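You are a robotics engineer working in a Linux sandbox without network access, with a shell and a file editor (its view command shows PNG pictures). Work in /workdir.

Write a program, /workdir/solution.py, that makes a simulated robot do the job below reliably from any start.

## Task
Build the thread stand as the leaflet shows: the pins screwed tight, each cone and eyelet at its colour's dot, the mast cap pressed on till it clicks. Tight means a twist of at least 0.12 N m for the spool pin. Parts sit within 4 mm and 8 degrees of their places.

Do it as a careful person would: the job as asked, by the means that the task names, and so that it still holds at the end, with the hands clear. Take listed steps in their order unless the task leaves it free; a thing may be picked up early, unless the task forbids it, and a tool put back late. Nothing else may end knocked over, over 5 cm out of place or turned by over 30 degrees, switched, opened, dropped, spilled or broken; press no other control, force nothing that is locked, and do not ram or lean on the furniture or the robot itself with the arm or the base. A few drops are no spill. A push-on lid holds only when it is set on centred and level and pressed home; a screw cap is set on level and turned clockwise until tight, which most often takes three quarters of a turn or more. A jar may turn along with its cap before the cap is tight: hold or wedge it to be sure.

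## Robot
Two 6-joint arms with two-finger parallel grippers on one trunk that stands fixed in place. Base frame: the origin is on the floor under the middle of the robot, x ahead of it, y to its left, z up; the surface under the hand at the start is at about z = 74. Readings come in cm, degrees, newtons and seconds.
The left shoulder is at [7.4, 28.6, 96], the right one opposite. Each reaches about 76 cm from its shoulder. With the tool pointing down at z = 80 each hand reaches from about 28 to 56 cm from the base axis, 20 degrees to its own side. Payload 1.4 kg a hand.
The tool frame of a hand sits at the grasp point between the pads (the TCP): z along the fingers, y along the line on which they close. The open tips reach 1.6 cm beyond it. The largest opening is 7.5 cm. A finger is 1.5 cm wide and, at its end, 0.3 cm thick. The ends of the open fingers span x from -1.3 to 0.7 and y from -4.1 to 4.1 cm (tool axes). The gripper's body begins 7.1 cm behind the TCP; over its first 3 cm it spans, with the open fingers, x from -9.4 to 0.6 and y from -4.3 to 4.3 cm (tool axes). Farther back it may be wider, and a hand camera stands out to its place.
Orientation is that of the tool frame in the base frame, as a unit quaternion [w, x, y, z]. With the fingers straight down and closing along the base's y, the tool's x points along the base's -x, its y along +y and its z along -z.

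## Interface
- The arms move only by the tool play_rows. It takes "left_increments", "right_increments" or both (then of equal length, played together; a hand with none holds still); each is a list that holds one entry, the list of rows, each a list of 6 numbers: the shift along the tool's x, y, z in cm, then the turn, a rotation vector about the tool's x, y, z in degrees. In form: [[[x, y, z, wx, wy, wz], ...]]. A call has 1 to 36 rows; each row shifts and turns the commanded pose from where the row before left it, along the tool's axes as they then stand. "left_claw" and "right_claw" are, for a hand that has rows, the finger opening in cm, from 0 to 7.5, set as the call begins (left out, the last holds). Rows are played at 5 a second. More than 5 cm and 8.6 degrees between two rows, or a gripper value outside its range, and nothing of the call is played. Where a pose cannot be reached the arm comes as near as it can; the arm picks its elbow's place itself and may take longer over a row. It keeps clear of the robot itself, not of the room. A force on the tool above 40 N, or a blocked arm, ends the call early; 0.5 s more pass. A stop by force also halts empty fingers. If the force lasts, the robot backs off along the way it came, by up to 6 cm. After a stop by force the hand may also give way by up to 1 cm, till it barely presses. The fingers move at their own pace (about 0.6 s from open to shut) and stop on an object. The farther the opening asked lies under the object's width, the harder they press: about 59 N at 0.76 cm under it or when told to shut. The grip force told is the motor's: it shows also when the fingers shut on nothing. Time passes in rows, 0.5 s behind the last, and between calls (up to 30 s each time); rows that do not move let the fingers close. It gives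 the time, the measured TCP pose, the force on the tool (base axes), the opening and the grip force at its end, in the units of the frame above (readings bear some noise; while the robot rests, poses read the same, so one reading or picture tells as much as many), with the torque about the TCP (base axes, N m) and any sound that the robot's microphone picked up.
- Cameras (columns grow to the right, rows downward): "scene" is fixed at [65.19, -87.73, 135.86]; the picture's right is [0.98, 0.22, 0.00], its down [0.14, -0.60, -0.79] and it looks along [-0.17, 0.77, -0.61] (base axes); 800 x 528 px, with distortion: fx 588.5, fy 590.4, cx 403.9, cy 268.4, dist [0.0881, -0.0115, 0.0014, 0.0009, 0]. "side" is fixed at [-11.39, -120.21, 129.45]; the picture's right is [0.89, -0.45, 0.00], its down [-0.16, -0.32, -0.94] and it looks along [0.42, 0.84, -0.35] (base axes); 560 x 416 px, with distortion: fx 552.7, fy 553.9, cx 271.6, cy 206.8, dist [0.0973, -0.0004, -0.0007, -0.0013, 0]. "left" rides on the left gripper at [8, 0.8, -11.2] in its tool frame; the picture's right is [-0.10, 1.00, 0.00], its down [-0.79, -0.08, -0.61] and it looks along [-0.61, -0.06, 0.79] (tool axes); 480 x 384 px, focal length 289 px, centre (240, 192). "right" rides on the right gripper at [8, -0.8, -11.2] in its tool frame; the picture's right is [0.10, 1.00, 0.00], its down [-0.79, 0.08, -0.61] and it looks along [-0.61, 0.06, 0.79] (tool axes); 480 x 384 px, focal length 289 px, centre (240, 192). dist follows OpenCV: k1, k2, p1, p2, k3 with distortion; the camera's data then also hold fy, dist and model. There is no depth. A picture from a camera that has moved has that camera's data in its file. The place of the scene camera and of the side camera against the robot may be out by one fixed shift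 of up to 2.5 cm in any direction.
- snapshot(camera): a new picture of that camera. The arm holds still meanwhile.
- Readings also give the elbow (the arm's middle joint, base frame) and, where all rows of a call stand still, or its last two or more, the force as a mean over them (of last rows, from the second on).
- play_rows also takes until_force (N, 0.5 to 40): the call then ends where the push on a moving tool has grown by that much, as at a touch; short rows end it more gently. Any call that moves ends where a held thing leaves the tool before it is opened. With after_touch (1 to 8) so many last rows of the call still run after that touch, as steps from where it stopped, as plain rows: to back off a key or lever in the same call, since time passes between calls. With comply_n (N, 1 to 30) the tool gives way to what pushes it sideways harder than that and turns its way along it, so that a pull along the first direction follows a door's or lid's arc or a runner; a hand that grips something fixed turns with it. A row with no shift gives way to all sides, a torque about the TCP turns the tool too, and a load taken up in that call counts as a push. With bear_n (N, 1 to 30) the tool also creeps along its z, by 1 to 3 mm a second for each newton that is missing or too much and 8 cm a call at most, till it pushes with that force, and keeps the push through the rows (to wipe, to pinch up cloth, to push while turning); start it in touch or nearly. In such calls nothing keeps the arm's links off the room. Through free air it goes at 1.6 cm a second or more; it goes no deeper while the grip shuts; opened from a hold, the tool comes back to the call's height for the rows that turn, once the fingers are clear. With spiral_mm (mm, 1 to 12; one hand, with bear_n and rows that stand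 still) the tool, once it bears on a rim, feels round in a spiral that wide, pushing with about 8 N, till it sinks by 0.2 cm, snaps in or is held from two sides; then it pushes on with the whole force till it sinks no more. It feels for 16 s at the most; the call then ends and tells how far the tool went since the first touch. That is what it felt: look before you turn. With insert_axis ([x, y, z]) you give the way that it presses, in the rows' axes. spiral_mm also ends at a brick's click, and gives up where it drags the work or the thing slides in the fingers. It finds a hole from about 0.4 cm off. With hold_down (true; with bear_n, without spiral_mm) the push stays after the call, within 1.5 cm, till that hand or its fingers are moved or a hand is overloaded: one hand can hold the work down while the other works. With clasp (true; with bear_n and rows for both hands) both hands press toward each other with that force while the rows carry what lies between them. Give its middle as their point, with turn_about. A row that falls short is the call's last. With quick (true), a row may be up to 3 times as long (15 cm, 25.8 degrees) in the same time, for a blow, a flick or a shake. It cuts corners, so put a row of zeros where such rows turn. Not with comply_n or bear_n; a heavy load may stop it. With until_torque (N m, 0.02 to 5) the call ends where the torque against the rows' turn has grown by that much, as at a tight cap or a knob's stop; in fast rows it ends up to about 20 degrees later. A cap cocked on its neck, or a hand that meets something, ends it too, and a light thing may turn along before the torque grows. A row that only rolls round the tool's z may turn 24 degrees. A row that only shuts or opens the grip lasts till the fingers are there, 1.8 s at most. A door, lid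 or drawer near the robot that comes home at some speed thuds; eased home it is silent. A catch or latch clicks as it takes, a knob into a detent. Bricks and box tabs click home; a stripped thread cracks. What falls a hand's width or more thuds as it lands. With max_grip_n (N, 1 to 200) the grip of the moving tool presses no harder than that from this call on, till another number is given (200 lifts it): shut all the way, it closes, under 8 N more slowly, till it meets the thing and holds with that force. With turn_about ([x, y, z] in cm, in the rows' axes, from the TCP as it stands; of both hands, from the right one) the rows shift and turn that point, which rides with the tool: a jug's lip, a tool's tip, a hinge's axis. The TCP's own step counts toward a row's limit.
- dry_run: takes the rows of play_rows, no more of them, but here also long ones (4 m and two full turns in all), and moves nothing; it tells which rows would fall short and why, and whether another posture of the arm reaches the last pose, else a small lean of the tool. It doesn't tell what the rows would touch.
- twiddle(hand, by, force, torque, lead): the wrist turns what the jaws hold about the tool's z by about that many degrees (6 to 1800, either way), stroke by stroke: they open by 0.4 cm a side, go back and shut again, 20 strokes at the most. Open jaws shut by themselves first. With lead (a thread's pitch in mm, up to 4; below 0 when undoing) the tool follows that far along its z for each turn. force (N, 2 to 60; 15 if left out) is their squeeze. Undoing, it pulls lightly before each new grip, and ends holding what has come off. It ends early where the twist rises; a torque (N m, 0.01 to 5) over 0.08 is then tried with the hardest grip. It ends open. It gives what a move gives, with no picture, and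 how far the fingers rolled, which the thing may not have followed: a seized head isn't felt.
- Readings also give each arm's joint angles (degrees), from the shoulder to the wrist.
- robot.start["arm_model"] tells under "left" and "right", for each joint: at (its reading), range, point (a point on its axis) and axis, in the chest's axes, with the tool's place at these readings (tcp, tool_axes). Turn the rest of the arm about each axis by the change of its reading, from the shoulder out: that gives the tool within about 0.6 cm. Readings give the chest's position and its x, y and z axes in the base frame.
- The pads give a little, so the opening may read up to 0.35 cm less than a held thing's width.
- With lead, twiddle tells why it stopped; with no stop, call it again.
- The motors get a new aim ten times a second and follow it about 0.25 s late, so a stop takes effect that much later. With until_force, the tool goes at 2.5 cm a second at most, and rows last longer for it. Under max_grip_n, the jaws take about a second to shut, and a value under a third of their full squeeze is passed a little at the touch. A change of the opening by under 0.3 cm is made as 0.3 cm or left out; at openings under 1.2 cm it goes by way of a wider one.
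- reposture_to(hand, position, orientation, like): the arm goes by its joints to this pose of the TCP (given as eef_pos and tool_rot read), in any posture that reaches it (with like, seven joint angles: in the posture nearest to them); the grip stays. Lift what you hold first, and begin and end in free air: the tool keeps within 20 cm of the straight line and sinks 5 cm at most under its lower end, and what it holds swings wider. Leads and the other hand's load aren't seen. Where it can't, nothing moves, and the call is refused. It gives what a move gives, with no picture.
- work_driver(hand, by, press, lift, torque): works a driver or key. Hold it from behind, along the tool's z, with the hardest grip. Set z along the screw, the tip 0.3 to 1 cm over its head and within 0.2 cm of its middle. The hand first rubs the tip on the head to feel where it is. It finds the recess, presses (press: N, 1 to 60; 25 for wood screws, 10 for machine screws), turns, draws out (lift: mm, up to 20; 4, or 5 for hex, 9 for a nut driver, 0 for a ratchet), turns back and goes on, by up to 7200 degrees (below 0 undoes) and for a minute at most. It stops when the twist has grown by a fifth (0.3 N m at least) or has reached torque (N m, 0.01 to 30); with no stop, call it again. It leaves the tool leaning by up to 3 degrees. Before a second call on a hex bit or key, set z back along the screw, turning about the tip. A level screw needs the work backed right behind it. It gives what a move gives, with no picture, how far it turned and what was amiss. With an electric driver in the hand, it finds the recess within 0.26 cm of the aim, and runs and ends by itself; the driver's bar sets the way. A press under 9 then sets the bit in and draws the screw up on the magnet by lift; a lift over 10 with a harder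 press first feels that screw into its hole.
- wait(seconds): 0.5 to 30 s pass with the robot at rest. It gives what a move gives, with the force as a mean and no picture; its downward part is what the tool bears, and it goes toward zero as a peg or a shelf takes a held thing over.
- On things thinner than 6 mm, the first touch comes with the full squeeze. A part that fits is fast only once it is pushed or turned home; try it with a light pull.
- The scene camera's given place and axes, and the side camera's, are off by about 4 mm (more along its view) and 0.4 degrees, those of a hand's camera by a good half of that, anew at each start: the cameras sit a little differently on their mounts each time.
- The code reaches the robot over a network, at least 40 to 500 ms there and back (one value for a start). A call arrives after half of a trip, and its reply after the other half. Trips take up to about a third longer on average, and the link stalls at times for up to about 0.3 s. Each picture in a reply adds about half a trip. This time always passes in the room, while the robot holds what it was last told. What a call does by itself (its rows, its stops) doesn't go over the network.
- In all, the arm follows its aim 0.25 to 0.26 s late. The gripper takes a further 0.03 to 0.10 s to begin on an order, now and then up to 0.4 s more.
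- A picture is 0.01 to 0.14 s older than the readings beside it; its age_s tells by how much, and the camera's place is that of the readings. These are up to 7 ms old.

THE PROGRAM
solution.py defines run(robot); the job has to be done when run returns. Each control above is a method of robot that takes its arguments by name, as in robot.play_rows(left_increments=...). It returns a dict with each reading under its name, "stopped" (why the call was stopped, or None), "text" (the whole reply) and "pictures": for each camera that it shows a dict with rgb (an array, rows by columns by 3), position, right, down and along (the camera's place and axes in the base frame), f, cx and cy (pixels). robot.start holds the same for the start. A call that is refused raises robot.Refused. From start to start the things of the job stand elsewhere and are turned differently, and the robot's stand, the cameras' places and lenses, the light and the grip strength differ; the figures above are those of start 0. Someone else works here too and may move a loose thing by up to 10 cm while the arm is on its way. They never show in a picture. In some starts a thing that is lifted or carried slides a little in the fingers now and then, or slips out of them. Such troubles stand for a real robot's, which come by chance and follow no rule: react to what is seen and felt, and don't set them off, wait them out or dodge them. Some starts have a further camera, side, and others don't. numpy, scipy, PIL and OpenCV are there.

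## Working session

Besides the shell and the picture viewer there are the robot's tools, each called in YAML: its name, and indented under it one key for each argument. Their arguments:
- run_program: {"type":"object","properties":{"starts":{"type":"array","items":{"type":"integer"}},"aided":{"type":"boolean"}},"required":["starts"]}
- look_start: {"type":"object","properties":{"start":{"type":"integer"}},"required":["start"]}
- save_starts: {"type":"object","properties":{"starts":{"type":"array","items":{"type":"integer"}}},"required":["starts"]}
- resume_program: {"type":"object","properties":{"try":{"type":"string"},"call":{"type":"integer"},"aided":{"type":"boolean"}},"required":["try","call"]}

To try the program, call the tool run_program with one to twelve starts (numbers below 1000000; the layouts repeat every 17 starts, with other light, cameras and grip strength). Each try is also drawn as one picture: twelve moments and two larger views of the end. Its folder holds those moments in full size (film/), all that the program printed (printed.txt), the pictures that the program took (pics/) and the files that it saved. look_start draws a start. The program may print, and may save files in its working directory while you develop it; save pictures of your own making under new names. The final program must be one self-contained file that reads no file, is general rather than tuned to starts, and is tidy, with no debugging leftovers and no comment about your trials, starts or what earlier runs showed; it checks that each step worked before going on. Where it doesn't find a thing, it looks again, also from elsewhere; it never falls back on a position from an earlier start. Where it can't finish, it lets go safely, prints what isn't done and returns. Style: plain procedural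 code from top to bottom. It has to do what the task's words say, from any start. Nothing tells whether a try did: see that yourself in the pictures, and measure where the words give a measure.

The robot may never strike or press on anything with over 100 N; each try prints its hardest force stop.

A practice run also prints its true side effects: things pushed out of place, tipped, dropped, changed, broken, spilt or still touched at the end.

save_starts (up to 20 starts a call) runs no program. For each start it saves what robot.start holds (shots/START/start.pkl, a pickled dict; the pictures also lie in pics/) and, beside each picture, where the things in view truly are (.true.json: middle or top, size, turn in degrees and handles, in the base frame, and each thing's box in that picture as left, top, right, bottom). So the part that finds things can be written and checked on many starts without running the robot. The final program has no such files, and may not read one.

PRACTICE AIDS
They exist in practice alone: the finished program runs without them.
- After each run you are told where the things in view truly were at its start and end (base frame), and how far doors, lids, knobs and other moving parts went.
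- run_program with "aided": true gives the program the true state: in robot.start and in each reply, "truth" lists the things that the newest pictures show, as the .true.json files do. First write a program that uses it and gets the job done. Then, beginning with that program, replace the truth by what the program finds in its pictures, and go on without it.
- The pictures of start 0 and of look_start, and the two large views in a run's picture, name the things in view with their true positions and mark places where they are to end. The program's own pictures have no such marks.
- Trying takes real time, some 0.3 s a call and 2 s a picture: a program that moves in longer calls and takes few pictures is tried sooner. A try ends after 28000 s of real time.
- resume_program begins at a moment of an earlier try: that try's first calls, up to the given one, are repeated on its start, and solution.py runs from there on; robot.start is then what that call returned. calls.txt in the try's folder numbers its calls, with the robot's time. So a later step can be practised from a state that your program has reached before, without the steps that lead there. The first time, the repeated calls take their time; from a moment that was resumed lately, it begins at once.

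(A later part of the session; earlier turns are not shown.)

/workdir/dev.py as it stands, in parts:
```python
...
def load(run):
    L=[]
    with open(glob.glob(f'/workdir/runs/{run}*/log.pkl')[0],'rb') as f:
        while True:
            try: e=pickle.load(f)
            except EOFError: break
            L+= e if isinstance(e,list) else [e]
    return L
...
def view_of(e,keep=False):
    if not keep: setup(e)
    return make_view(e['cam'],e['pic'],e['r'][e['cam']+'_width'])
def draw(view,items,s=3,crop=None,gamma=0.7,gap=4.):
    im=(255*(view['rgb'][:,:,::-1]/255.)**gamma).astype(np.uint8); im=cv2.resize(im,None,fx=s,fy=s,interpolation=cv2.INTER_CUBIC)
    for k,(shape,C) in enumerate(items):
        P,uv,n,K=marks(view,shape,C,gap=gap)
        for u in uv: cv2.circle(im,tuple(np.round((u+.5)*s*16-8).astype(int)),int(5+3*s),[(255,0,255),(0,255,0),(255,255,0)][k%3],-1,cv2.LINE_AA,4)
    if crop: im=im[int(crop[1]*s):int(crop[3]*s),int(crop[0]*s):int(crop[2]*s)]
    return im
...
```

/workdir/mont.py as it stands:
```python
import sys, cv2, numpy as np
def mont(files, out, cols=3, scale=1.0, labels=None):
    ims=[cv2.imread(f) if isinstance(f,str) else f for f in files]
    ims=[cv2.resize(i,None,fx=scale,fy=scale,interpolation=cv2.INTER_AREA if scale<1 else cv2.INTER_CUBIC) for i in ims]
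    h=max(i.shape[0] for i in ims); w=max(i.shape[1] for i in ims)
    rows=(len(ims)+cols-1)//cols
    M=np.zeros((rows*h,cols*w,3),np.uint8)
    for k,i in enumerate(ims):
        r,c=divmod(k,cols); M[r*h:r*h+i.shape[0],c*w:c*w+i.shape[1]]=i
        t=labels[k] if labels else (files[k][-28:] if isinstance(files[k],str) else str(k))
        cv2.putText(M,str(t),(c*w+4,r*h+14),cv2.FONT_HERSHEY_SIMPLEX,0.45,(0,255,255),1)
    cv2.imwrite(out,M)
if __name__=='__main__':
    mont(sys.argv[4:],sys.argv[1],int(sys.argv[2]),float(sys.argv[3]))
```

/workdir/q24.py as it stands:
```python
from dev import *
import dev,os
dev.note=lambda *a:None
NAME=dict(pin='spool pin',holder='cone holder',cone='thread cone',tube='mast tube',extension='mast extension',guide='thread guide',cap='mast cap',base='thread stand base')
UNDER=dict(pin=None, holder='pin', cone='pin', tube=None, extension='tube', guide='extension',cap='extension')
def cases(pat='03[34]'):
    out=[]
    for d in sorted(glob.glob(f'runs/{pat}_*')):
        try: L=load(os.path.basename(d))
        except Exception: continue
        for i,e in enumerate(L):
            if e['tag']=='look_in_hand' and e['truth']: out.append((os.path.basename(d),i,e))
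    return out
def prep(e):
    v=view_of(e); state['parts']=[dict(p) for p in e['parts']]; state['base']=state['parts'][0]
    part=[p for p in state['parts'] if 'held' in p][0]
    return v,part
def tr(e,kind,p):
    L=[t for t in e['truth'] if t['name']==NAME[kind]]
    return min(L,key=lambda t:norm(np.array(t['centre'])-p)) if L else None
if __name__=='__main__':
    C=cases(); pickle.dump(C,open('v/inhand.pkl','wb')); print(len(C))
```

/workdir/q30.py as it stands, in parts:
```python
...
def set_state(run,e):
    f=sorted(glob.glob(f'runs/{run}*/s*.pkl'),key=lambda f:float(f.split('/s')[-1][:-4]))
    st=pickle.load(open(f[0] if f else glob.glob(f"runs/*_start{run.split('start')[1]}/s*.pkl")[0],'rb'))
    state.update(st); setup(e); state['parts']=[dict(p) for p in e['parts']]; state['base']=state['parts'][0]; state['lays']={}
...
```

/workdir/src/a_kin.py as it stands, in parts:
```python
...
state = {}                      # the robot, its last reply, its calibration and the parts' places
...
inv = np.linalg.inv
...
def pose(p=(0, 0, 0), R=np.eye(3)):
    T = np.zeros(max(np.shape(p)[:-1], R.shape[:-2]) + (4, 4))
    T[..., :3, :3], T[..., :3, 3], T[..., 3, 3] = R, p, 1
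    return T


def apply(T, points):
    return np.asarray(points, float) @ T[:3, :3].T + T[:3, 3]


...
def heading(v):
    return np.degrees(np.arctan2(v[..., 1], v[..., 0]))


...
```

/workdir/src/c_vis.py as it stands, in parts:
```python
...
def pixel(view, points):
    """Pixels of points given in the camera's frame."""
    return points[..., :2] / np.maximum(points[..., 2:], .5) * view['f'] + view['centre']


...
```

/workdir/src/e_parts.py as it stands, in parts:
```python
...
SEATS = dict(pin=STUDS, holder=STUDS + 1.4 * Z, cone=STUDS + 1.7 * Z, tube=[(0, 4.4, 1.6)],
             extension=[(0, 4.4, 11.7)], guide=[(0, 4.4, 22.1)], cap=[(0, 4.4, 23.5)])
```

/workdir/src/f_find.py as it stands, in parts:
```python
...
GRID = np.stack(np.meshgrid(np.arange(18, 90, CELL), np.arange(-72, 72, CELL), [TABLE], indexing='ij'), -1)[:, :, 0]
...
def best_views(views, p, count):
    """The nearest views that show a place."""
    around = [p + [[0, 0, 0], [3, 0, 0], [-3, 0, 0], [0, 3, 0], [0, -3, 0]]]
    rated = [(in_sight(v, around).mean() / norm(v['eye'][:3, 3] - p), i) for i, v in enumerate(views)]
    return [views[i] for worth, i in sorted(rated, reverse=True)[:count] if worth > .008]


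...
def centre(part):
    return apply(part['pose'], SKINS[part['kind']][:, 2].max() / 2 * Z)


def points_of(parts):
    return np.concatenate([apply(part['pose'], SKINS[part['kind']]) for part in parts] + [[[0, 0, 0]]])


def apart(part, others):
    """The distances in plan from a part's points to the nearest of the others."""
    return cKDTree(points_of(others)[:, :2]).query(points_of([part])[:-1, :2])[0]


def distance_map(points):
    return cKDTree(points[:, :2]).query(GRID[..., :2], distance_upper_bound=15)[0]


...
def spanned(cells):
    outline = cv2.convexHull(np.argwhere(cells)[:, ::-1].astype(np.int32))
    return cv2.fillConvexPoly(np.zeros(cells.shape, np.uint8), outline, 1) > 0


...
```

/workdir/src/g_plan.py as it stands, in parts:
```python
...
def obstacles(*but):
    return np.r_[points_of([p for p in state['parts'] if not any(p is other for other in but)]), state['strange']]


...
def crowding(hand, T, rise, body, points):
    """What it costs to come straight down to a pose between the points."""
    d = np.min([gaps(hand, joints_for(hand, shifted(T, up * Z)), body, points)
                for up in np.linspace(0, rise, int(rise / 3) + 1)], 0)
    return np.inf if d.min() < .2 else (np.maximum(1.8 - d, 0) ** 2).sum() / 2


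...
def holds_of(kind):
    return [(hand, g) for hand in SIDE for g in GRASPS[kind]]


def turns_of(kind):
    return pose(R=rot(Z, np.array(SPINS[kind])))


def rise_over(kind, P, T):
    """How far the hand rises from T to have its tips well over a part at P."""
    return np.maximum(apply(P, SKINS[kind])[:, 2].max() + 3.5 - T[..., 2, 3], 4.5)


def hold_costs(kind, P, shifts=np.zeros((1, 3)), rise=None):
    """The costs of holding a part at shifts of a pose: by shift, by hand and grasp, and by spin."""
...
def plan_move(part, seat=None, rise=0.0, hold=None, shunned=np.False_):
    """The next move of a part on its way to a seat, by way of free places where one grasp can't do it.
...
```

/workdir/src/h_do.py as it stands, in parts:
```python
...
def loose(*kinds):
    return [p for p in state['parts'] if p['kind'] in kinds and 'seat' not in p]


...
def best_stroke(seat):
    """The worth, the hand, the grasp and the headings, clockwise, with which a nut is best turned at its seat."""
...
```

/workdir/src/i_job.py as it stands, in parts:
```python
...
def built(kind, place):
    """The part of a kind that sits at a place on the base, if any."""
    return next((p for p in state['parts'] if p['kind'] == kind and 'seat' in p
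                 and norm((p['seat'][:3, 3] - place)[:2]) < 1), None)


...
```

```bash
cd /workdir; cat src/a_kin.py src/e_parts.py
```

```text
import cv2
import numpy as np
from scipy.optimize import least_squares, linear_sum_assignment
from scipy.spatial import cKDTree
from scipy.spatial.transform import Rotation

# Lengths are in cm, angles in degrees, poses are 4 x 4 matrices in the robot's base frame.
X, Y, Z = np.eye(3)
SIDE = {'left': 1, 'right': -1}
TABLE = 74.0
state = {}                      # the robot, its last reply, its calibration and the parts' places


# ---------------------------------------------------------------- poses

inv = np.linalg.inv


def rot(axis, degrees):
    x, y, z = axis
    K = np.array([[0, -z, y], [z, 0, -x], [-y, x, 0]])
    angle = np.radians(degrees)[..., None, None]
    return np.eye(3) + np.sin(angle) * K + (1 - np.cos(angle)) * (K @ K)


def pose(p=(0, 0, 0), R=np.eye(3)):
    T = np.zeros(max(np.shape(p)[:-1], R.shape[:-2]) + (4, 4))
    T[..., :3, :3], T[..., :3, 3], T[..., 3, 3] = R, p, 1
    return T


def apply(T, points):
    return np.asarray(points, float) @ T[:3, :3].T + T[:3, 3]


def twist(x):
    return pose(x[:3], cv2.Rodrigues(np.radians(x[3:6]))[0])


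def untwist(T):
    return np.concatenate([T[..., :3, 3], Rotation.from_matrix(T[..., :3, :3]).as_rotvec(degrees=True)], -1)


def shifted(T, shift):
    return pose(shift) @ T


def upright(x, y, yaw=0.0, z=TABLE):
    return pose((x, y, z), rot(Z, yaw))


def heading(v):
    return np.degrees(np.arctan2(v[..., 1], v[..., 0]))


def wrap(degrees):
    return (degrees + 180) % 360 - 180


def norm(v):
    return np.linalg.norm(v, axis=-1)


def tool(p, toward, tilt=0.0):
    """Fingers down, leaning by tilt toward the heading that the hand camera faces."""
    return pose(p, rot(Z, toward) @ rot(Y, 180 - tilt))


# ---------------------------------------------------------------- the arms

WRIST_TO_TCP = np.array([4.4, 0, 16.64])
# The readings' errors: six joint offsets, shift and lean of the arm's foot, sag and play of
# the wrist, the camera's shift and turn on its mount, and the sag of the shoulder.
ERROR_MEAN = np.r_[0, .75, .1, 0, 0, 0, 0, 0, -.1, 0, -1.3, .28, .12, .19, np.zeros(6), .45]
ERROR_SPREAD = np.r_[.6, .5, .5, 3, 2, 2, .25, .25, .2, .3, .4, .2, .12, .05, [.17] * 3, [.2] * 3, .3]


def shoulder(hand):
    return np.array([6, 30 * SIDE[hand], 96.0])


def arm_points(hand, q):
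    """The tool's pose, and the places of elbow, wrist pitch joint, wrist and the motor behind the wrist."""
    q = q.T
    R = rot(Z, q[0])
    elbow = shoulder(hand) + 2 * R[..., 0] + 26.4 * (R @ rot(Y, q[1]))[..., 2]
    bend = elbow + R @ rot(Y, q[1] + q[2]) @ [-6, 0, 24.5]
    R = R @ rot(Y, q[1] + q[2] + q[3])
    wrist = bend + 7.39 * R[..., 2]
    motor = wrist - 4.8 * R[..., 0]
    R = R @ rot(X, q[4]) @ rot(Z, q[5])
    return pose(wrist + R @ WRIST_TO_TCP, R), elbow, bend, wrist, motor


def forward(hand, q):
    return arm_points(hand, q)[0]


def inverse(hand, T):
    """Joint angles for a pose; the elbow is straight where the arm is too short."""
    w = T[..., :3, 3] - T[..., :3, :3] @ WRIST_TO_TCP - shoulder(hand)
    R = rot(Z, -heading(w)) @ T[..., :3, :3]
    pitch = np.arctan2(-R[..., 0, 2], -R[..., 2, 2]) + np.pi
    r, h = norm(w[..., :2]) - 2 - 7.39 * np.sin(pitch), w[..., 2] - 7.39 * np.cos(pitch)
    upper, fore = 26.4, np.hypot(6, 24.5)
    c = np.clip((r * r + h * h - upper ** 2 - fore ** 2) / (2 * upper * fore), -1, 1)
    q1 = np.arctan2(r, h) - np.arctan2(fore * np.sqrt(1 - c * c), upper + fore * c)
    q2 = np.arccos(c) + np.arctan2(6, 24.5)
    return np.degrees([np.radians(heading(w)), q1, q2, pitch - q1 - q2, -np.arcsin(np.clip(R[..., 1, 2], -1, 1)),
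                       np.arctan2(R[..., 1, 0], R[..., 1, 1])]).T


def margin(q):
    """Degrees left to the nearest joint stop."""
    return np.minimum(q - [-120, -60, 20, -88, -88, -118], [120, 118, 172, 88, 88, 118] - q).min(-1)


def arm_model(hand, e):
    """An arm with errors e. The readings are right about the TCP in the middle of the arm's range."""
    q = np.array([0, 25, 95, 60, 0, 0.0])
    lean = pose(shoulder(hand)) @ twist(np.r_[0, 0, 0, e[9:11], 0]) @ pose(-shoulder(hand))
    foot = shifted(lean, e[6:9] + (forward(hand, q) - lean @ forward(hand, q + e[:6]))[:3, 3])
    return dict(error=e, foot=foot, camera=state['mount'][hand] @ twist(e[14:20]))


def joint_errors(hand, q):
    """By how much the joints truly differ from their readings; the foot's share fades near full stretch."""
    arm, (T, _, bend, *_) = state['arm'][hand], arm_points(hand, q)
    e = arm['error']
    errors = wrap(inverse(hand, T + .001 * (arm['foot'] @ T - T)) - q) / .001
    errors = e[:6] + errors / np.maximum(abs(errors).max(-1, keepdims=True) / 7.4, 1)
    pitch, lean = np.radians(q[..., 1:4].sum(-1)), np.radians(q[..., 4])
    on_pitch = np.sin(pitch) * (1.0 + 0.52 * np.cos(lean))
    errors[..., 1] += e[20] * (norm((bend - shoulder(hand))[..., :2]) / 32 - 1)
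    errors[..., 3] += e[11] * on_pitch + e[12] * np.tanh(on_pitch / .1)
    errors[..., 4] += e[13] * np.tanh(5 * np.sin(lean) * np.cos(pitch))
    return errors


def true_tool(hand, q):
    return forward(hand, q + joint_errors(hand, q))


def true_camera(hand, q):
    return true_tool(hand, q) @ state['arm'][hand]['camera']


def joints_for(hand, T, rounds=4):
    """The joint readings at which the tool truly stands at T."""
    q = true = inverse(hand, T)
    for _ in range(rounds):
        q = true - joint_errors(hand, np.maximum(q, [-999, -999, 16, -999, -999, -999]))
    q[..., 2] *= true[..., 2] > 14
    return q


def read_pose(hand):
    w, x, y, z = state['reply'][hand + '_tool_rot']
    return pose(state['reply'][hand + '_eef_pos'], Rotation.from_quat([x, y, z, w]).as_matrix())


def joints(hand):
    return inverse(hand, read_pose(hand))


def here(hand):
    return true_tool(hand, joints(hand))


def width(hand):
    return state['reply'][hand + '_width']


def bearing(hand, p):
    return heading(p[..., :2] - shoulder(hand)[:2])


# ---------------------------------------------------------------- the parts

PIN = [solid(0, 1.4, 1.09), solid(1.4, 7.75, .3, edges='sides'), solid(7.75, 8, .3, .16, edges='top')]
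HOLDER = [solid(0, .3, 2.82), solid(.31, .31, 2.82), solid(.3, 3.72, 1.97, 1.74, edges='sides'),
          solid(3.72, 4.38, 1.74, 1.39, edges='sides'), solid(4.39, 4.39, 1.39), solid(4.39, 4.39, .36)]
CONE = [solid(0, 1.05, 2.25), solid(1.05, 9.8, 2.78, 2.05), solid(9.8, 10.2, 2.05, 1.73),
        solid(10.2, 11, 1.46, 1.42, edges='top'), solid(11.01, 11.01, 1.16)]
TUBE = [solid(0, 12.5, .69, a=.5), solid(12.51, 12.51, .45, a=.5)]
EXTENSION = [solid(0, .3, .26, .41, a=.5, edges='foot'), solid(.3, 2.4, .41, a=.5, edges='sides'),
             solid(2.4, 10.4, .68, a=.49), solid(10.4, 11.8, .38, a=.5, edges='top'),
             solid(11.8, 12.6, .27, edges='top')]
EYELETS = [solid(z0, z1, r, at=(x, -1.04)) for z0, z1, r in ((0, .7, .73), (.71, .71, .27)) for x in STUDS[:, 0]]
GUIDE = ([solid(0, 1.4, .92, a=.48, edges='top'), solid(1.41, 1.41, .42, a=.48)] + EYELETS
         + [prism(rectangle(*x, -.38, .38, .59), rectangle(*x, -.38, .38, .6))
            for x in ((-12.95, -1.4), (1.4, 12.95))])
HELD_GUIDE = ([solid(0, 1.4, .9, a=.48), solid(1.41, 1.41, .42, a=.48), box(-12.95, 12.95, -.38, .38, 0, .6, None)]
              + EYELETS)
CAP = [solid(0, 1.45, .92), solid(1.45, 1.8, .92, .68, edges='top')]


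def posed(shape, T, edges=True):
    """A shape at a pose; without edges it only hides things."""
    return [dict(s, lo=apply(T, s['lo']), hi=apply(T, s['hi']), planes=s['planes'] @ inv(T),
                 edges=s['edges'] if edges else None) for s in shape if edges or not s['flat']]


def skin(shape):
    """Points about a centimetre apart on a shape's sides and tops."""
    points = []
    for s in shape:
        lo, hi = s['lo'], s['hi']
        rings = [hi + (lo - hi) * t for t in np.linspace(0, 1, int(hi[0, 2] - lo[0, 2]) + 2)]
        rings += [hi + (hi.mean(0) - hi) * t for t in np.linspace(0, 1, 8)]
        points += [r + (np.roll(r, -1, 0) - r) * t for r in rings for t in np.linspace(0, 1, 30)]
    points = np.concatenate(points)
    return points[np.unique(np.round(points / .9), axis=0, return_index=True)[1]]


def hand_body(opening, part=None):
    """Faces and corners of boxes round the hand, its camera and the part that it holds."""
    solids = gripper(opening) + [box(-8, -.8, -3.6, 3.6, -19, -10), box(0, 8, -1.5, 1.5, -14, -11.4),
                                 box(7.8, 10.5, -2.1, 2.1, -13.8, -10.9)]
    corners = np.array([np.r_[s['lo'], s['hi']] for s in solids])
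    corners[..., 2] = np.minimum(corners[..., 2], .5)          # the very tips may touch the table
    planes = np.array([s['planes'] for s in solids])
    if part:
        s = box(*np.c_[SKINS[part['kind']].min(0), SKINS[part['kind']].max(0)].ravel())
        planes = np.r_[planes, [s['planes'] @ inv(part['held'])]]
        corners = np.r_[corners, [apply(part['held'], np.r_[s['lo'], s['hi']])]]
    return planes, corners


def grasp(height, toward, tilt, depth, across, cost=0.0, at=(0, 0)):
    """A way to hold a part: at a height on its axis, so deep along the fingers, so wide."""
    G = tool((*at, height), toward, tilt) @ pose((.4 * max(1 - depth, 0), 0, -depth))
    return dict(pose=G, across=across, opening=across + 1.8, body=hand_body(across + 1.8), cost=cost)


RACK = [box(-6.2, 6.2, -2.6, 2.6, 0, .8)] + [solid(.8, 3, 1.25, a=.5, at=(x, 0)) for x in (-3.2, 3.2)]
IN_RACK = dict(tube=pose((-3.2, 0, .78)), extension=pose((3.2, 0, .78)))
FULL_RACK = RACK + posed(TUBE, IN_RACK['tube']) + posed(EXTENSION, IN_RACK['extension'])
SHAPES = dict(base=BASE, pin=PIN, holder=HOLDER, cone=CONE, tube=TUBE, extension=EXTENSION,
              guide=GUIDE, cap=CAP, rack=RACK, full_rack=FULL_RACK)
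SKINS = {kind: skin(shape) for kind, shape in SHAPES.items()}
LOOKS = dict(holder=['white'], cone=COLOURS, extension=['dark'], cap=['orange'])
# The tilts at which a part can rest, and the turns about its axis that leave it the same.
TILTS = dict(pin=[0, 97], holder=[0, 107.3, 180], cone=[0, 94.8], cap=[0, 90, 180], tube=[90, 0],
             extension=[90, 0], guide=[0])
ROUND = range(0, 360, 15)
SPINS = dict(base=[0], pin=ROUND, holder=ROUND, cone=ROUND, tube=[0, 180], extension=[0, 180],
             guide=[0], cap=ROUND)
MOVABLE = ('pin', 'holder', 'cone', 'guide', 'cap')
SQUEEZE = dict(base=200, pin=38, holder=30, cone=20, tube=45, extension=45, guide=45, cap=200)

# The mast's pieces are best held so that the hand's camera sees their foot: not beyond a steepest tilt.
NUT_GRASPS = [grasp(.8 + t / 130, 0, t, 1, 2.15, t / 15) for t in (0, 10, 20, 30, 40)]
GRASPS = dict(
    base=[grasp(3.1 + t / 200, a, t, .7, (2.3, 3.25)[a % 180 > 0], abs(t - 20) / 40, SOCKET[:2])
          for a in range(0, 360, 90) for t in range(0, 61, 5)],
    pin=NUT_GRASPS + [grasp(5.9, 0, 66, 1.1, .6, 2), grasp(4.8, 0, -52, 1.3, .6, 2.5), grasp(4.8, 0, -60, 1.2, .6, 2.5)]
    + [grasp(6, 0, t, .6, .6, 3) for t in (20, 45)]
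    + [grasp(3.6, 0, t + a, .8 + t / 130, .6, 2) for a in (97, -97) for t in (0, 20, 40)],
    holder=[grasp(2.6, 0, t, .4, 3.5, abs(t - 25) / 40) for t in range(-5, 56, 10)]
    + [grasp(3.5, 0, 60, depth, 3.4, cost) for depth, cost in ((1, 3), (1.7, 12))]
    + [grasp(2.8, 0, t, .4, 3.5, 2) for t in (75, 107, 135, 165, 180, 195, -107, -75, -60)],
    cone=[grasp(8, 0, t, -.4, 4.4, abs(t - 45) / 40) for t in range(5, 76, 10)]
    + [grasp(6, 0, t, -.4, 4.8, 2) for t in (95, 120, -95, -70, -50)],
    tube=[grasp(h, a, t, .3, w, cost + abs(t - 35) / 40 + 3 * (t > steepest))
          for h, steepest in ((11, 25), (8.5, 35), (6.5, 45))
          for a, w, cost in ((0, 1.4, 0), (90, 2.4, 1)) for t in range(5, 76, 10)]
    + [grasp(9, 90, t, 1.1, 2.4, 3) for t in (60, 90, 120, -90, -60)],
    extension=[grasp(h, a, t, 0, w, cost + abs(t - 45) / 40 + 3 * (t > steepest))
               for h, steepest in ((7.5, 35), (5.7, 55)) for a, w, cost in ((0, 1.4, 0), (90, 2.4, 1)) for t in range(5, 76, 10)]
    + [grasp(7, 90, t, 1.1, 2.4, 3) for t in (60, 90, 120, -90, -60)],
    guide=[grasp(.75 + abs(t) / 150, a, t, 1, 1.84, abs(t - 20) / 40) for a in (0, 180) for t in range(-10, 46, 10)]
    + [grasp(1.12 + t / 160, a, t, 1, 2.8, 1 + abs(t - 35) / 40) for a in (90, 270) for t in (15, 25, 35, 40, 45)],
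    cap=[grasp(.8 + t / 150, 0, t, 1, 1.84, abs(t - 20) / 40) for t in range(0, 46, 5)]
    + [grasp(.9, 0, t, 1, 1.84, 2) for t in (60, 75, 90, 135, 180, -90, -45)])

# Where on the base the parts belong, in the leaflet's order.
SEATS = dict(pin=STUDS, holder=STUDS + 1.4 * Z, cone=STUDS + 1.7 * Z, tube=[(0, 4.4, 1.6)],
             extension=[(0, 4.4, 11.7)], guide=[(0, 4.4, 22.1)], cap=[(0, 4.4, 23.5)])
```

```bash
cd /workdir; cat sv.sh nv.sh rc.sh q30.py | head -60; grep -v '^   \[' runs/036_start50/notes.txt | cut -c1-200 | grep -E 'move|aside|DONE|INJECT|DROP|spot|stroke|MAPPED|pull|!!' | head -70
```

```text
#!/bin/bash
# summary view: only the unusual lines. sv.sh RUN_startN
cat /workdir/runs/$1*/notes.txt | sed -E 's/ +/ /g; s/\[ /[/g; s/ \]/]/g; s/([ [-])0\./\1./g; s/np.float64//g; s/array//g' | awk '/^ felt/{n=length($0); print substr($0,1,32) " ... " substr($0,n-95); next} {print}' | grep -E "${G:-^(DONE|MAPPED|INJECT|spot|stand|aside|pull|DROP|stroke|Trace|Runt| !!| felt| pull)}" | cut -c1-${W:-150}
#!/bin/bash
# compact view of notes: nv.sh run [sed range]
cat /workdir/runs/$1*/notes.txt | sed -E 's/ +/ /g; s/\[ /[/g; s/ \]/]/g; s/([ [-])0\./\1./g' | cut -c1-${W:-170} | sed -n "${2:-1,\$}p"
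#!/bin/bash
# resume calls of a run: rc.sh run
for d in /workdir/runs/$1*/; do echo -n "$(basename $d): "; grep DONE $d/notes.txt | while read a k t r; do t=${t#t=}; echo -n "$k@$(awk -v t=$t '($2+0)==(t+0){n=$1} END{print n}' $d/calls.txt) "; done; echo; done
from q24 import *
import time
def groups(run):
    L=load(run); G=[];cur=[]
    for i,e in enumerate(L):
        if e['tag']=='watch' and e['parts']: cur.append(i)
        else:
            if len(cur)>1: G.append(cur)
            cur=[]
    if len(cur)>1: G.append(cur)
    return L,G
def set_state(run,e):
    f=sorted(glob.glob(f'runs/{run}*/s*.pkl'),key=lambda f:float(f.split('/s')[-1][:-4]))
    st=pickle.load(open(f[0] if f else glob.glob(f"runs/*_start{run.split('start')[1]}/s*.pkl")[0],'rb'))
    state.update(st); setup(e); state['parts']=[dict(p) for p in e['parts']]; state['base']=state['parts'][0]; state['lays']={}
def lost(e):
    """parts whose believed place is off, with truth"""
    out=[]
    for kind in NAME:
        P=[p for p in state['parts'] if p['kind']==kind]; T=[t for t in e['truth'] if t['name']==NAME[kind]]
        if not P or not T or kind=='base': continue
        D=np.array([[norm((centre(p)-t['centre'])*[1,1,.5]) for t in T] for p in P])
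        for i,j in zip(*linear_sum_assignment(np.minimum(D,8))):
            if D[i,j]>.9 and 'seat' not in P[i]: out.append((P[i],T[j]))
    return out
def test(run,idx,L):
    e=L[idx[0]]; set_state(run,e); V=[view_of(L[i],True) for i in idx]
    for part,t in lost(e):
        N=[]; dev.note=lambda *a:N.append(a); part.pop('missed',0); t0=time.time()
        spot(part,V,norm((GRID-centre(part))[...,:2])<14)
        print(run,idx,part['kind'],t['centre'],t['tilt'],'OK ' if norm(centre(part)-t['centre'])<1 else 'BAD',N[-1][2],f'{time.time()-t0:.0f}s')
if __name__=='__main__':
  for d in sorted(glob.glob('runs/%s_*'%sys.argv[1])):
    run=os.path.basename(d); L,G=groups(run)
    for g in G:
        for k in range(0,min(len(g),6)-1,2): test(run,g[k:k+2],L)
MAPPED 18 155.30
stroke right 10.00 150 35 -80
move 16.32 False [31.  9. 75.] [30.  9. 74.] 66
move 3.65 True [30.  9. 78.] [48. -4. 76.] 10
 pull [-0.06 -0.02  1.07] F=[ -7  -5 -13] M=[0.24, -0.2, 0.06] w=2.11 g=34
DONE pin t=396.6 real=779 (array([ 0.23, -0.33,  0.12]), -131.0, 0)
stroke right 10.00 145 30 -85
move 25.34 False [28. 18. 75.] [32. 22. 75.] 97
move 13.88 False [31. 18. 75.] [40.  4. 74.] 66
move 3.68 True [40.  4. 78.] [ 46. -12.  76.] 10
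 pull [-0.03 -0.13  0.91] F=[ -8  -4 -17] M=[0.15, -0.28, 0.01] w=2.07 g=34
DONE pin t=671.0 real=1089 (array([ 0.19, -0.33,  0.12]), 120.0, 0)
stroke right 10.00 135 20 -95
move 25.40 False [39. 15. 75.] [32. 15. 75.] 137
move 13.88 False [35. 18. 75.] [40.  4. 74.] 66
INJECT pin
  !! 722.60 {'heard': 'thud'}
DROPPED pin [36.36 11.3  85.27] F=[0 0 1] M=[0.01, -0.04, 0.03] w=0.0 g=0
spot pin [([29.1, 10.0, 74.8], -0.1, 0.63), ([29.4, 10.1, 74.8], -0.1, 0.28), ([26.1, 9.2, 74.8], -0.1, 0.13)]
move 27.07 False [29. 10. 75.] [34. 14. 75.] 97
move 15.48 False [35. 18. 75.] [40.  4. 74.] 66
move 3.68 True [40.  4. 78.] [ 43. -20.  76.] 10
 pull [0.01 0.09 0.94] F=[ -1   0 -20] M=[0.15, -0.32, 0.01] w=2.07 g=35
DONE pin t=1007.5 real=1430 (array([ 0.15, -0.33,  0.12]), -70.0, 0)
stroke right 10.00 120 5 -110
spot pin [([68.7, -24.2, 74.8], -0.1, 0.18), ([68.6, -27.3, 74.8], -0.1, 0.12), ([67.5, -28.4, 74.8], -0.1, 0.11)]
aside cone 5.79 [ 61.07 -34.69  79.5 ] [35.  9. 74.]
aside cone 6.19 [ 41.99 -40.09  79.5 ] [35.  22.5 74. ]
INJECT cone
  !! 1070.60 {'heard': 'thud'}
DROPPED cone [45.45  8.99 93.54] F=[-1  0  0] M=[-0.02, 0.01, -0.03] w=0.0 g=7
spot cone [([45.1, 9.3, 79.5], 1.0, 0.47), ([47.1, 6.9, 76.4], -0.1, 0.31), ([47.2, 11.6, 76.4], -0.1, 0.17)]
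```

```bash
cd /workdir; cat src/f_find.py
```

```text
# ---------------------------------------------------------------- finding things

PAINTS = dict(yellow=(46, 8, .5), green=(120, 30, .2), red=(3, 11, .4), blue=(221, 20, .3),
              orange=(25, 7, .58))
# Places along, across and over a lying pin's axis: on its rod, tip and nut, then beside, ahead of and behind it.
STEEL_PROBES = [(np.linspace(2, 6.5, 8), [0], .15), ([7, 7.4, 7.8], [0], .1), ([.2, .7, 1.2], [-.5, 0, .5], .95),
                ([3.5, 5, 6.5, 7.8], [-.9, .9], 0), ([8.7, 9.1, 9.6], [0], 0), ([-.6, -1.1], [-.5, 0, .5], 1)]
CELL = .5
GRID = np.stack(np.meshgrid(np.arange(18, 90, CELL), np.arange(-72, 72, CELL), [TABLE], indexing='ij'), -1)[:, :, 0]
WITHIN_REACH = np.minimum(*(norm(GRID[..., :2] - shoulder(hand)[:2]) for hand in SIDE)) < 77


def paint(view, name):
    """How much each pixel looks like a colour, from 0 to 1."""
    if name not in view:
        hue, vivid, light = cv2.split(cv2.cvtColor(cv2.blur(view['rgb'], (2, 2)).astype(np.float32),
                                                   cv2.COLOR_RGB2HSV))
        if name in PAINTS:
            middle, spread, least = PAINTS[name]
            likeness = np.exp(-.5 * (wrap(hue - middle) / spread) ** 2) * np.clip((vivid - least) / .15, 0, 1)
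        elif name == 'white':
            likeness = np.clip((.32 - vivid) / .12, 0, 1) * np.clip((light - 70) / 40, 0, 1)
        else:
            likeness = np.clip((125 - light) / 35, 0, 1) * np.clip((.45 - vivid) / .15, 0, 1)
        view[name] = likeness * ~view['mask']
    return view[name]


def sample(view, image, points):
    """An image's values at a table of places, 0 outside the picture."""
    uv = pixel(view, apply(inv(view['eye']), points)).astype(np.float32)
    return cv2.remap(np.asarray(image, np.float32), uv, None, cv2.INTER_LINEAR)


def in_sight(view, points):
    return sample(view, ~view['mask'], points)


def best_row(maps, slack):
    """The score and the pose of the best row of yellow, green, red and blue spots in maps of the table."""
    size = 2 * int(slack / CELL) + 1
    maps = [cv2.blur(cv2.dilate(m, np.ones((size, size))), (3, 3)) for m in maps]
    best = 0, np.eye(4)
    for yaw in range(0, 360, 3):
        steps = np.round(np.outer(STUDS[:, 0], rot(Z, yaw)[:2, 0]) / CELL).astype(int)
        score = sum(np.roll(m, -step, (0, 1)) for m, step in zip(maps, steps))
        if score.max() > best[0]:
            best = score.max(), upright(*GRID.reshape(-1, 3)[score.argmax(), :2], yaw)
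    return best


def find_base(views):
    """A rough pose of the base from its dots, in pictures of an arm that is not yet calibrated."""
    found = []
    for view in views:
        on_plate = np.clip(4 * cv2.blur(paint(view, 'dark'), (25, 25)) - 1, 0, 1)
        score, row = best_row([sample(view, paint(view, c) * on_plate, GRID + 1.6 * Z) for c in COLOURS], 1)
        found.append((score, view, row @ pose(5 * Y)))
    for _, view, base in sorted(found, key=lambda f: -f[0])[:6]:
        sighting = measure_base(view, base, 3)
        if sighting[1] > .65:
            return base, (view, sighting)


def best_views(views, p, count):
    """The nearest views that show a place."""
    around = [p + [[0, 0, 0], [3, 0, 0], [-3, 0, 0], [0, 3, 0], [0, -3, 0]]]
    rated = [(in_sight(v, around).mean() / norm(v['eye'][:3, 3] - p), i) for i, v in enumerate(views)]
    return [views[i] for worth, i in sorted(rated, reverse=True)[:count] if worth > .008]


def greyness(view):
    """How much less warm than its surroundings each pixel is. Steel shows so on the table; shadows don't."""
    if 'grey' not in view:
        light = cv2.GaussianBlur(view['rgb'].astype(np.float32), (0, 0), 1.1) + 8
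        warmth = np.log(light[..., 0] / light[..., 2])
        around = (cv2.medianBlur(np.clip(128 + 120 * warmth, 0, 255).astype(np.uint8), 91) - 127.5) / 120
        view['grey'] = np.clip((around - warmth - .02) / .12, 0, 1) * ~view['mask']
    return view['grey']


def on_steel(view, T, shifts):
    """For shifts of a lying pin's pose, how far rod and nut are grey and the table round them is not."""
    grey, seen = [], []
    for along, across, up in STEEL_PROBES:
        places = shifts[:, None] + [apply(T, z * Z) + y * np.cross(T[:3, 2], Z) + up * Z for z in along for y in across]
        grey.append(sample(view, greyness(view), places).mean(1))
        seen.append(in_sight(view, places).mean(1))
    rod, tip, nut, beside, ahead, behind = grey
    return (np.sqrt(np.maximum(.55 * rod + .45 * tip - .7 * beside - .55 * ahead, 0) * np.maximum(nut - .7 * behind, 0)),
            np.sqrt(seen[0] * seen[2]))


def on_edges(view, shape, T, shifts):
    """For shifts of a pose, how much of the outline lies on edges and how much is in sight.

    Each is told for the whole outline and for its rims, which a mere straight edge doesn't match.
    """
    points, tangents, _ = contour(shape, apply(inv(T), view['eye'][:3, 3]), .35)
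    C = inv(view['eye']) @ T
    a, b = (pixel(view, apply(C, points + .01 * tangents)) - pixel(view, apply(C, points))).T
    across = np.c_[b * b - a * a, -2 * a * b] / (a * a + b * b + 1e-12)[:, None]
    weights = np.c_[np.ones(len(points)), (abs(tangents[:, 2]) < .5) + 1e-6]
    weights /= weights.sum(0)
    places = apply(T, points) + shifts[:, None]
    measures = np.array([(sample(view, edge_directions(view), places) * across).sum(2), in_sight(view, places)]) @ weights
    if shape is PIN and T[2, 2] < .5 and T[2, 3] < TABLE + 2:
        measures = measures * [.4, 0] + np.array(on_steel(view, T, shifts))[..., None] * [.6, 1]
    return measures


def rating(measures):
    hits, seen = np.sum(measures, 0)
    whole, rims = np.maximum(hits / (seen + .12 * len(measures)), 0).T
    return np.sqrt(whole * (.75 * rims + .25 * whole))


def scan(views, shape, rests, allowed, level=0.0):
    """The poses on the allowed cells at which a shape's outline lies best on edges, the best first."""
    found = []
    cells = np.argwhere(allowed)
    patches = (cells - cells.min(0, initial=999)) // 24
    for patch in np.unique(patches, axis=0):
        places = GRID[tuple(cells[(patches == patch).all(1)].T)] + level * Z
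        middle = places.mean(0)
        seeing = best_views(views, middle, 4)
        for rest in rests if seeing else []:
            score = rating([on_edges(v, shape, shifted(rest, middle), places - middle) for v in seeing])
            for _ in range(3):
                found.append((score.max(), shifted(rest, places[score.argmax()])))
                score = score * (norm(places - places[score.argmax()]) > 3)
    return [T for _, T in sorted(found, key=lambda f: -f[0])]


def locate(views, shape, guess, spread, search=0.0, reaches=(6, 4, 2.5, 1.5)):
    """A part's pose and match; spread is how far it may lie from the guess along and about the base's axes.

    With search, level shifts of up to that length and turns about the vertical are tried first.
    """
    def moved(T, x):
        return pose(T[:3, 3]) @ twist(x) @ pose(-T[:3, 3]) @ T

    if search:
        steps = np.linspace(-search, search, 29)
        shifts = np.array([(x, y, 0) for x in steps for y in steps if np.hypot(x, y) <= search])
        turned = [moved(guess, np.r_[np.zeros(5), a]) for a in np.linspace(-2, 2, 9 if spread[5] else 1) * spread[5]]
        scores = np.array([rating([on_edges(v, shape, T, shifts) for v in views]) for T in turned])
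        turn, shift = np.unravel_index(np.argmax(scores * (1 - .15 * (norm(shifts) / search) ** 2)), scores.shape)
        guess = shifted(turned[turn], shifts[shift])
    x, match, _ = fit([(v, shape, lambda x, C=inv(v['eye']): C @ moved(guess, x)) for v in views],
                      np.maximum(spread, 1e-3), 0, reaches)
    return moved(guess, x), match


def painted(views, kind, T, name):
    """How much of a part has a colour."""
    inside = [apply(T, SKINS[kind] * [.6, .6, .9])]
    return (sum(sample(v, paint(v, name), inside).mean() for v in views)
            / (sum(in_sight(v, inside).mean() for v in views) + .01))


def likeness(views, kind, T):
    """How well the views show a part of this kind at a pose, from 0 to about 0.7."""
    shifts = (GRID[:5, :5].reshape(-1, 3) - GRID[2, 2]) * .3
    measures = [on_edges(v, SHAPES[kind], T, shifts) for v in views]
    measures = sorted((m[:, m[0].sum(1).argmax()] for m in measures), key=lambda m: -m[0].sum())
    score = rating(measures[:max(2, len(views) - 2)])
    if kind in LOOKS:
        score *= min(1, .4 + max(painted(views, kind, T, name) for name in LOOKS[kind]))
    return score


def resting(kind, tilt, yaw):
    """A part's pose on a surface through the origin, with its middle above the origin."""
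    R = rot(Z, yaw) @ rot(X, tilt)
    corners = np.concatenate([np.r_[s['lo'], s['hi']] for s in SHAPES[kind]])
    T = pose(R=R) @ pose(-corners[:, 2].max() / 2 * Z)
    return shifted(T, -apply(T, corners)[:, 2].min() * Z)


def rests_of(kind, ways):
    """The poses in which a part may rest, for the likeliest so many ways of lying."""
    return [resting(kind, tilt, yaw) for tilt in TILTS[kind][:ways]
            for yaw in (ROUND if tilt % 180 or SPINS[kind] != ROUND else [0])]


def centre(part):
    return apply(part['pose'], SKINS[part['kind']][:, 2].max() / 2 * Z)


def points_of(parts):
    return np.concatenate([apply(part['pose'], SKINS[part['kind']]) for part in parts] + [[[0, 0, 0]]])


def apart(part, others):
    """The distances in plan from a part's points to the nearest of the others."""
    return cKDTree(points_of(others)[:, :2]).query(points_of([part])[:-1, :2])[0]


def distance_map(points):
    return cKDTree(points[:, :2]).query(GRID[..., :2], distance_upper_bound=15)[0]


def bare_table(views, seed):
    """The cells of the table on which nothing lies: they show no edges and join up with the seed's cells."""
    spots = GRID + .7 * Z
    edges = []
    for view in views:
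        seen = (in_sight(view, spots) > .99) & (norm(spots - view['eye'][:3, 3]) < 62)
        strength = cv2.dilate(np.maximum(norm(edge_directions(view)), view['mask']), np.ones((3, 3)))
        edges.append(np.where(seen, sample(view, strength, spots), 9))
    edges = np.sort(edges, 0)
    low = np.take_along_axis(edges, (edges < 9).sum(0, keepdims=True) // 4, 0)[0]
    regions = cv2.connectedComponents((low < .2).astype(np.uint8), connectivity=4)[1]
    return regions == 1 + np.bincount(regions[seed], minlength=2)[1:].argmax()


def candidates(views, kind, rests, allowed, count, level=0.0):
    """Parts of a kind that the views may show, the likeliest first, each with its score."""
    found = []
    for T in scan(views, SHAPES[kind], rests, allowed, level):
        part = dict(kind=kind, pose=T)
        if len(found) < count and all(norm(centre(part) - centre(p)) > 1.5
                                      or abs(p['pose'] - T)[:3, :3].max() > .6 for p in found):
            found.append(part)
    for part in found:
        seeing = best_views(views, centre(part), 6)
        if seeing:
            part['pose'] = locate(seeing[:4], SHAPES[kind], part['pose'], [.5, .5, 0, 0, 0, 8], reaches=(5, 4, 3, 2))[0]
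        part['score'] = likeness(seeing, kind, part['pose']) if seeing else 0
    return sorted(found, key=lambda part: -part['score'])


def find_guide(views, allowed):
    spots = GRID + .6 * Z
    seen = sum(in_sight(v, spots) for v in views)
    _, row = best_row([sum(sample(v, paint(v, c), spots) for v in views) * allowed / (seen + .3) for c in COLOURS], .5)
    seeing = best_views(views, row[:3, 3], 6)
    T = locate(seeing, GUIDE, row @ pose(1.04 * Y), [1, 1, 0, 0, 0, 3], search=1.5)[0]
    return [dict(kind='guide', pose=T, score=likeness(seeing, 'guide', T))] if seeing else []


def find_rack(views, allowed):
    """The rack with the mast's two pieces in it, sought round each dark upright thing."""
    found = []
    for part in candidates(views, 'extension', [upright(0, 0, a, .78) for a in (0, 60, 120)], allowed, 4)[:2]:
        rests = [upright(0, 0, a, 0) @ pose(-3.2 * X) for a in ROUND]
        found += candidates(views, 'full_rack', rests, norm(GRID - part['pose'][:3, 3]) < 1.8, 3)
    return sorted(found, key=lambda part: -part['score'])


def spanned(cells):
    outline = cv2.convexHull(np.argwhere(cells)[:, ::-1].astype(np.int32))
    return cv2.fillConvexPoly(np.zeros(cells.shape, np.uint8), outline, 1) > 0


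def standing_free(part, others, bare):
    """How surely a small part lies on the table with bare top round it, from 0 to 1."""
    away, top = distance_map(points_of([part])), spanned(bare)
    ring = (abs(away - 2.5) < .7) & top & (distance_map(points_of(others)) > 2)
    return min(1, 1.4 * bare[ring].sum() / (ring.sum() + 10)) * ((top & ~bare)[away < .6].sum() / ((away < .6).sum() + 1)) ** 2


def find_parts(views, base):
    """The loose parts that the views show, each kind in the number that the leaflet names at most."""
    bare = state['bare'] = bare_table(views, abs(distance_map(points_of([base])) - 4) < 2)
    on_table = cv2.blur(bare.astype(np.float32), (29, 29))
    parts = [base]
    for kind, count in dict(guide=1, cone=4, holder=4, cap=1, full_rack=1, pin=4).items():
        allowed = (distance_map(points_of(parts)) > .9) & (on_table > (0 if kind == 'cone' else .08)) & WITHIN_REACH
        if kind == 'guide':
            found = find_guide(views, allowed)
        elif kind == 'full_rack':
            found = find_rack(views, allowed)
        elif kind == 'pin':
            _, blobs, sizes, _ = cv2.connectedComponentsWithStats(
                (allowed & spanned(bare) & ~bare & (on_table > .4)).astype(np.uint8))
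            found = [part for k in np.flatnonzero(sizes[:, 4] > 15)[1:]
                     for part in candidates(views, kind, rests_of(kind, 2), blobs == k, min(5 + sizes[k, 4] // 20, 14))]
            for part in found:
                part['score'] *= standing_free(part, parts, bare)
            found.sort(key=lambda part: -part['score'])
        else:
            found = candidates(views, kind, rests_of(kind, 1), allowed, 10)
        for part in found:
            if count and part['score'] > .17 and np.mean(apart(part, parts) < .7) < .15:
                parts.append(part)
                count -= 1
    return parts
```

```bash
cd /workdir; cat > p7.py <<'E'
from q30 import *
run='036_start50'; L=load(run)
i=[i for i,e in enumerate(L) if e['r']['time']>1005][0]; e=L[i]; set_state(run,e); dev.note=print
B=state['base']['pose']; print(i,'base',B[:3,3],heading(B[:,0]))
print([(p['kind'],centre(p).round(1).tolist()) for p in state['parts'] if 'seat' not in p])
part=loose('pin')[0]; print(centre(part),part['pose'][:3,2],[ (p['kind'],centre(p).round(1).tolist(),apart(part,[p]).min().round(1)) for p in state['parts'] if p is not part and apart(part,[p]).min()<10])
print([t for t in L[-1]['truth'] if 'pin' in t['name']])
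place=[p for p in SEATS['pin'] if not built('pin',p)][0]; seat=B@pose(place); s=best_stroke(seat); print(seat[:3,3],s[0],s[1],s[2]['cost']*15)
c=hold_costs('pin',part['pose'])[0]; H=holds_of('pin'); pts=obstacles(part)
for k,(h,g) in enumerate(H):
    if np.isfinite(c[k]).any():
        cr=[crowding(h,T,rise_over('pin',part['pose'],T),g['body'],pts) for sp in range(24) if np.isfinite(c[k,sp]) for T in [part['pose']@turns_of('pin')[sp]@g['pose']]]
        print(h,round(np.degrees(np.arccos(-g['pose'][2,2]))),g['across'],c[k].min().round(1),len(cr),np.isfinite(cr).sum())
print(plan_move(part,seat,3,s[1:3])['cost'])
E
cat dev.py | head -20; python3 p7.py 2>&1 | cut -c1-1200 | head -40; ls runs/036_start50 | head -30
```

```text
import sys,pickle,glob
for f in sorted(glob.glob('/workdir/src/[a-w]_*.py')): exec(compile(open(f).read(),f,'exec'))
np.set_printoptions(precision=2,suppress=True,linewidth=160)
from mont import mont
from scipy.spatial import cKDTree
def load(run):
    L=[]
    with open(glob.glob(f'/workdir/runs/{run}*/log.pkl')[0],'rb') as f:
        while True:
            try: e=pickle.load(f)
            except EOFError: break
            L+= e if isinstance(e,list) else [e]
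    return L
def setup(e):
    state.update(reply=e['r'],mount=e['mount']); state['arm']={h:arm_model(h,e['error'][h]) for h in SIDE}
def view_of(e,keep=False):
    if not keep: setup(e)
    return make_view(e['cam'],e['pic'],e['r'][e['cam']+'_width'])
def draw(view,items,s=3,crop=None,gamma=0.7,gap=4.):
    im=(255*(view['rgb'][:,:,::-1]/255.)**gamma).astype(np.uint8); im=cv2.resize(im,None,fx=s,fy=s,interpolation=cv2.INTER_CUBIC)
57 base [ 45.3  -15.94  74.  ] -105.66642979488014
[('guide', [26.1, -25.4, 74.7]), ('cone', [42.0, -40.1, 79.5]), ('cone', [61.1, -34.7, 79.5]), ('cone', [66.1, -56.2, 79.5]), ('cone', [49.1, -49.3, 79.5]), ('holder', [49.7, 8.8, 76.2]), ('holder', [40.3, 35.0, 76.2]), ('holder', [48.5, 20.6, 76.2]), ('holder', [62.3, 3.8, 76.2]), ('cap', [34.2, -42.0, 74.7]), ('rack', [33.2, -51.7, 75.5]), ('pin', [68.1, -25.6, 74.8]), ('tube', [33.3, -48.5, 81.0]), ('extension', [33.2, -54.9, 81.1])]
[ 68.07 -25.65  74.78] [-0.02  0.99 -0.12] [('cone', [61.1, -34.7, 79.5], np.float64(5.2))]
[{'name': 'spool pin', 'centre': [28.5, -1.3, 74.7], 'size': [2.1, 2.1, 8.0], 'yaw': 68.0, 'tilt': 97, 'foot_top_z': [73.2, 76.3]}, {'name': 'spool pin', 'centre': [48.0, -4.5, 79.6], 'size': [2.1, 2.1, 8.0], 'yaw': -131.0, 'tilt': 0, 'foot_top_z': [75.6, 83.6]}, {'name': 'spool pin', 'centre': [43.6, -19.9, 79.6], 'size': [2.1, 2.1, 8.0], 'yaw': -70.0, 'tilt': 0, 'foot_top_z': [75.6, 83.6]}, {'name': 'spool pin', 'centre': [45.8, -12.2, 79.6], 'size': [2.1, 2.1, 8.0], 'yaw': 120.0, 'tilt': 0, 'foot_top_z': [75.6, 83.6]}]
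[ 41.29 -27.27  75.6 ] 173.8392499862357 right 10.0
inf
calls.txt
film
film.png
log.pkl
notes.txt
pics
printed.txt
s1007.5.pkl
s155.3.pkl
s396.6.pkl
s671.0.pkl
solution.py
```

```bash
cd /workdir; cat > p8.py <<'E'
from q30 import *
run=sys.argv[1]; L=load(run)
idx=[i for i,e in enumerate(L) if e['tag'] in('watch','calibrate','survey') and not e['parts']]
print(idx,[L[i]['tag'] for i in idx])
e=[e for e in L if e['parts']][0]; set_state(run,e)
print([(p['kind'],centre(p).round(1).tolist(),round(p.get('score',0),2)) for p in state['parts']])
V=[view_of(L[i],True) for i in idx]
P=np.array([float(x) for x in sys.argv[2].split(',')])
ims=[]
for v in best_views(V,P,6):
    uv=pixel(v,apply(inv(v['eye']),P[None]))[0]
    im=draw(v,[],s=1); cv2.circle(im,tuple(uv.astype(int)),30,(0,0,255),1); ims.append(im)
m=np.zeros(GRID.shape[:2]+(3,),np.uint8); m[...,1]=state['bare']*150; m[...,2]=spanned(state['bare'])*120; m[...,0]=(distance_map(points_of(state['parts']))<.5)*255
m=cv2.resize(m[::-1,::-1],(960,467),interpolation=cv2.INTER_NEAREST)
while len(ims)<6: ims.append(ims[0]*0)
top=np.vstack([np.hstack(ims[:3]),np.hstack(ims[3:6])]); m=np.hstack([m,np.zeros((467,480,3),np.uint8)])
cv2.imwrite('v/a.png',np.vstack([top,m]))
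E
python3 p8.py 036_start50 28.5,-1.3,74.7 2>&1 | cut -c1-1200 | head
```

```text
[4, 5, 6, 7, 8, 9, 10, 11, 12, 13, 14, 15, 16, 17, 18, 19, 20, 21, 22, 23, 24, 25, 26, 27, 28, 29, 30, 31, 32, 33] ['watch', 'watch', 'watch', 'watch', 'watch', 'watch', 'watch', 'watch', 'watch', 'watch', 'watch', 'watch', 'watch', 'watch', 'watch', 'watch', 'calibrate', 'calibrate', 'calibrate', 'calibrate', 'calibrate', 'calibrate', 'calibrate', 'calibrate', 'calibrate', 'calibrate', 'calibrate', 'calibrate', 'calibrate', 'calibrate']
[('base', [45.3, -15.9, 76.2], 0), ('guide', [26.1, -25.4, 74.7], np.float64(0.59)), ('cone', [42.0, -40.1, 79.5], np.float64(0.6)), ('cone', [61.1, -34.7, 79.5], np.float64(0.59)), ('cone', [66.1, -56.2, 79.5], np.float64(0.53)), ('cone', [49.1, -49.3, 79.5], np.float64(0.47)), ('holder', [49.7, 8.8, 76.2], np.float64(0.52)), ('holder', [40.3, 35.0, 76.2], np.float64(0.5)), ('holder', [48.5, 20.6, 76.2], np.float64(0.5)), ('holder', [62.3, 3.8, 76.2], np.float64(0.5)), ('cap', [34.2, -42.0, 74.7], np.float64(0.71)), ('rack', [33.2, -51.7, 75.5], np.float64(0.32)), ('pin', [31.4, 8.8, 74.8], np.float64(0.67)), ('pin', [38.8, 15.3, 74.8], np.float64(0.48)), ('pin', [28.2, 18.0, 74.8], np.float64(0.43)), ('pin', [68.1, -25.6, 74.8], np.float64(0.32)), ('tube', [33.3, -48.5, 81.0], 0), ('extension', [33.2, -54.9, 81.1], 0)]
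```

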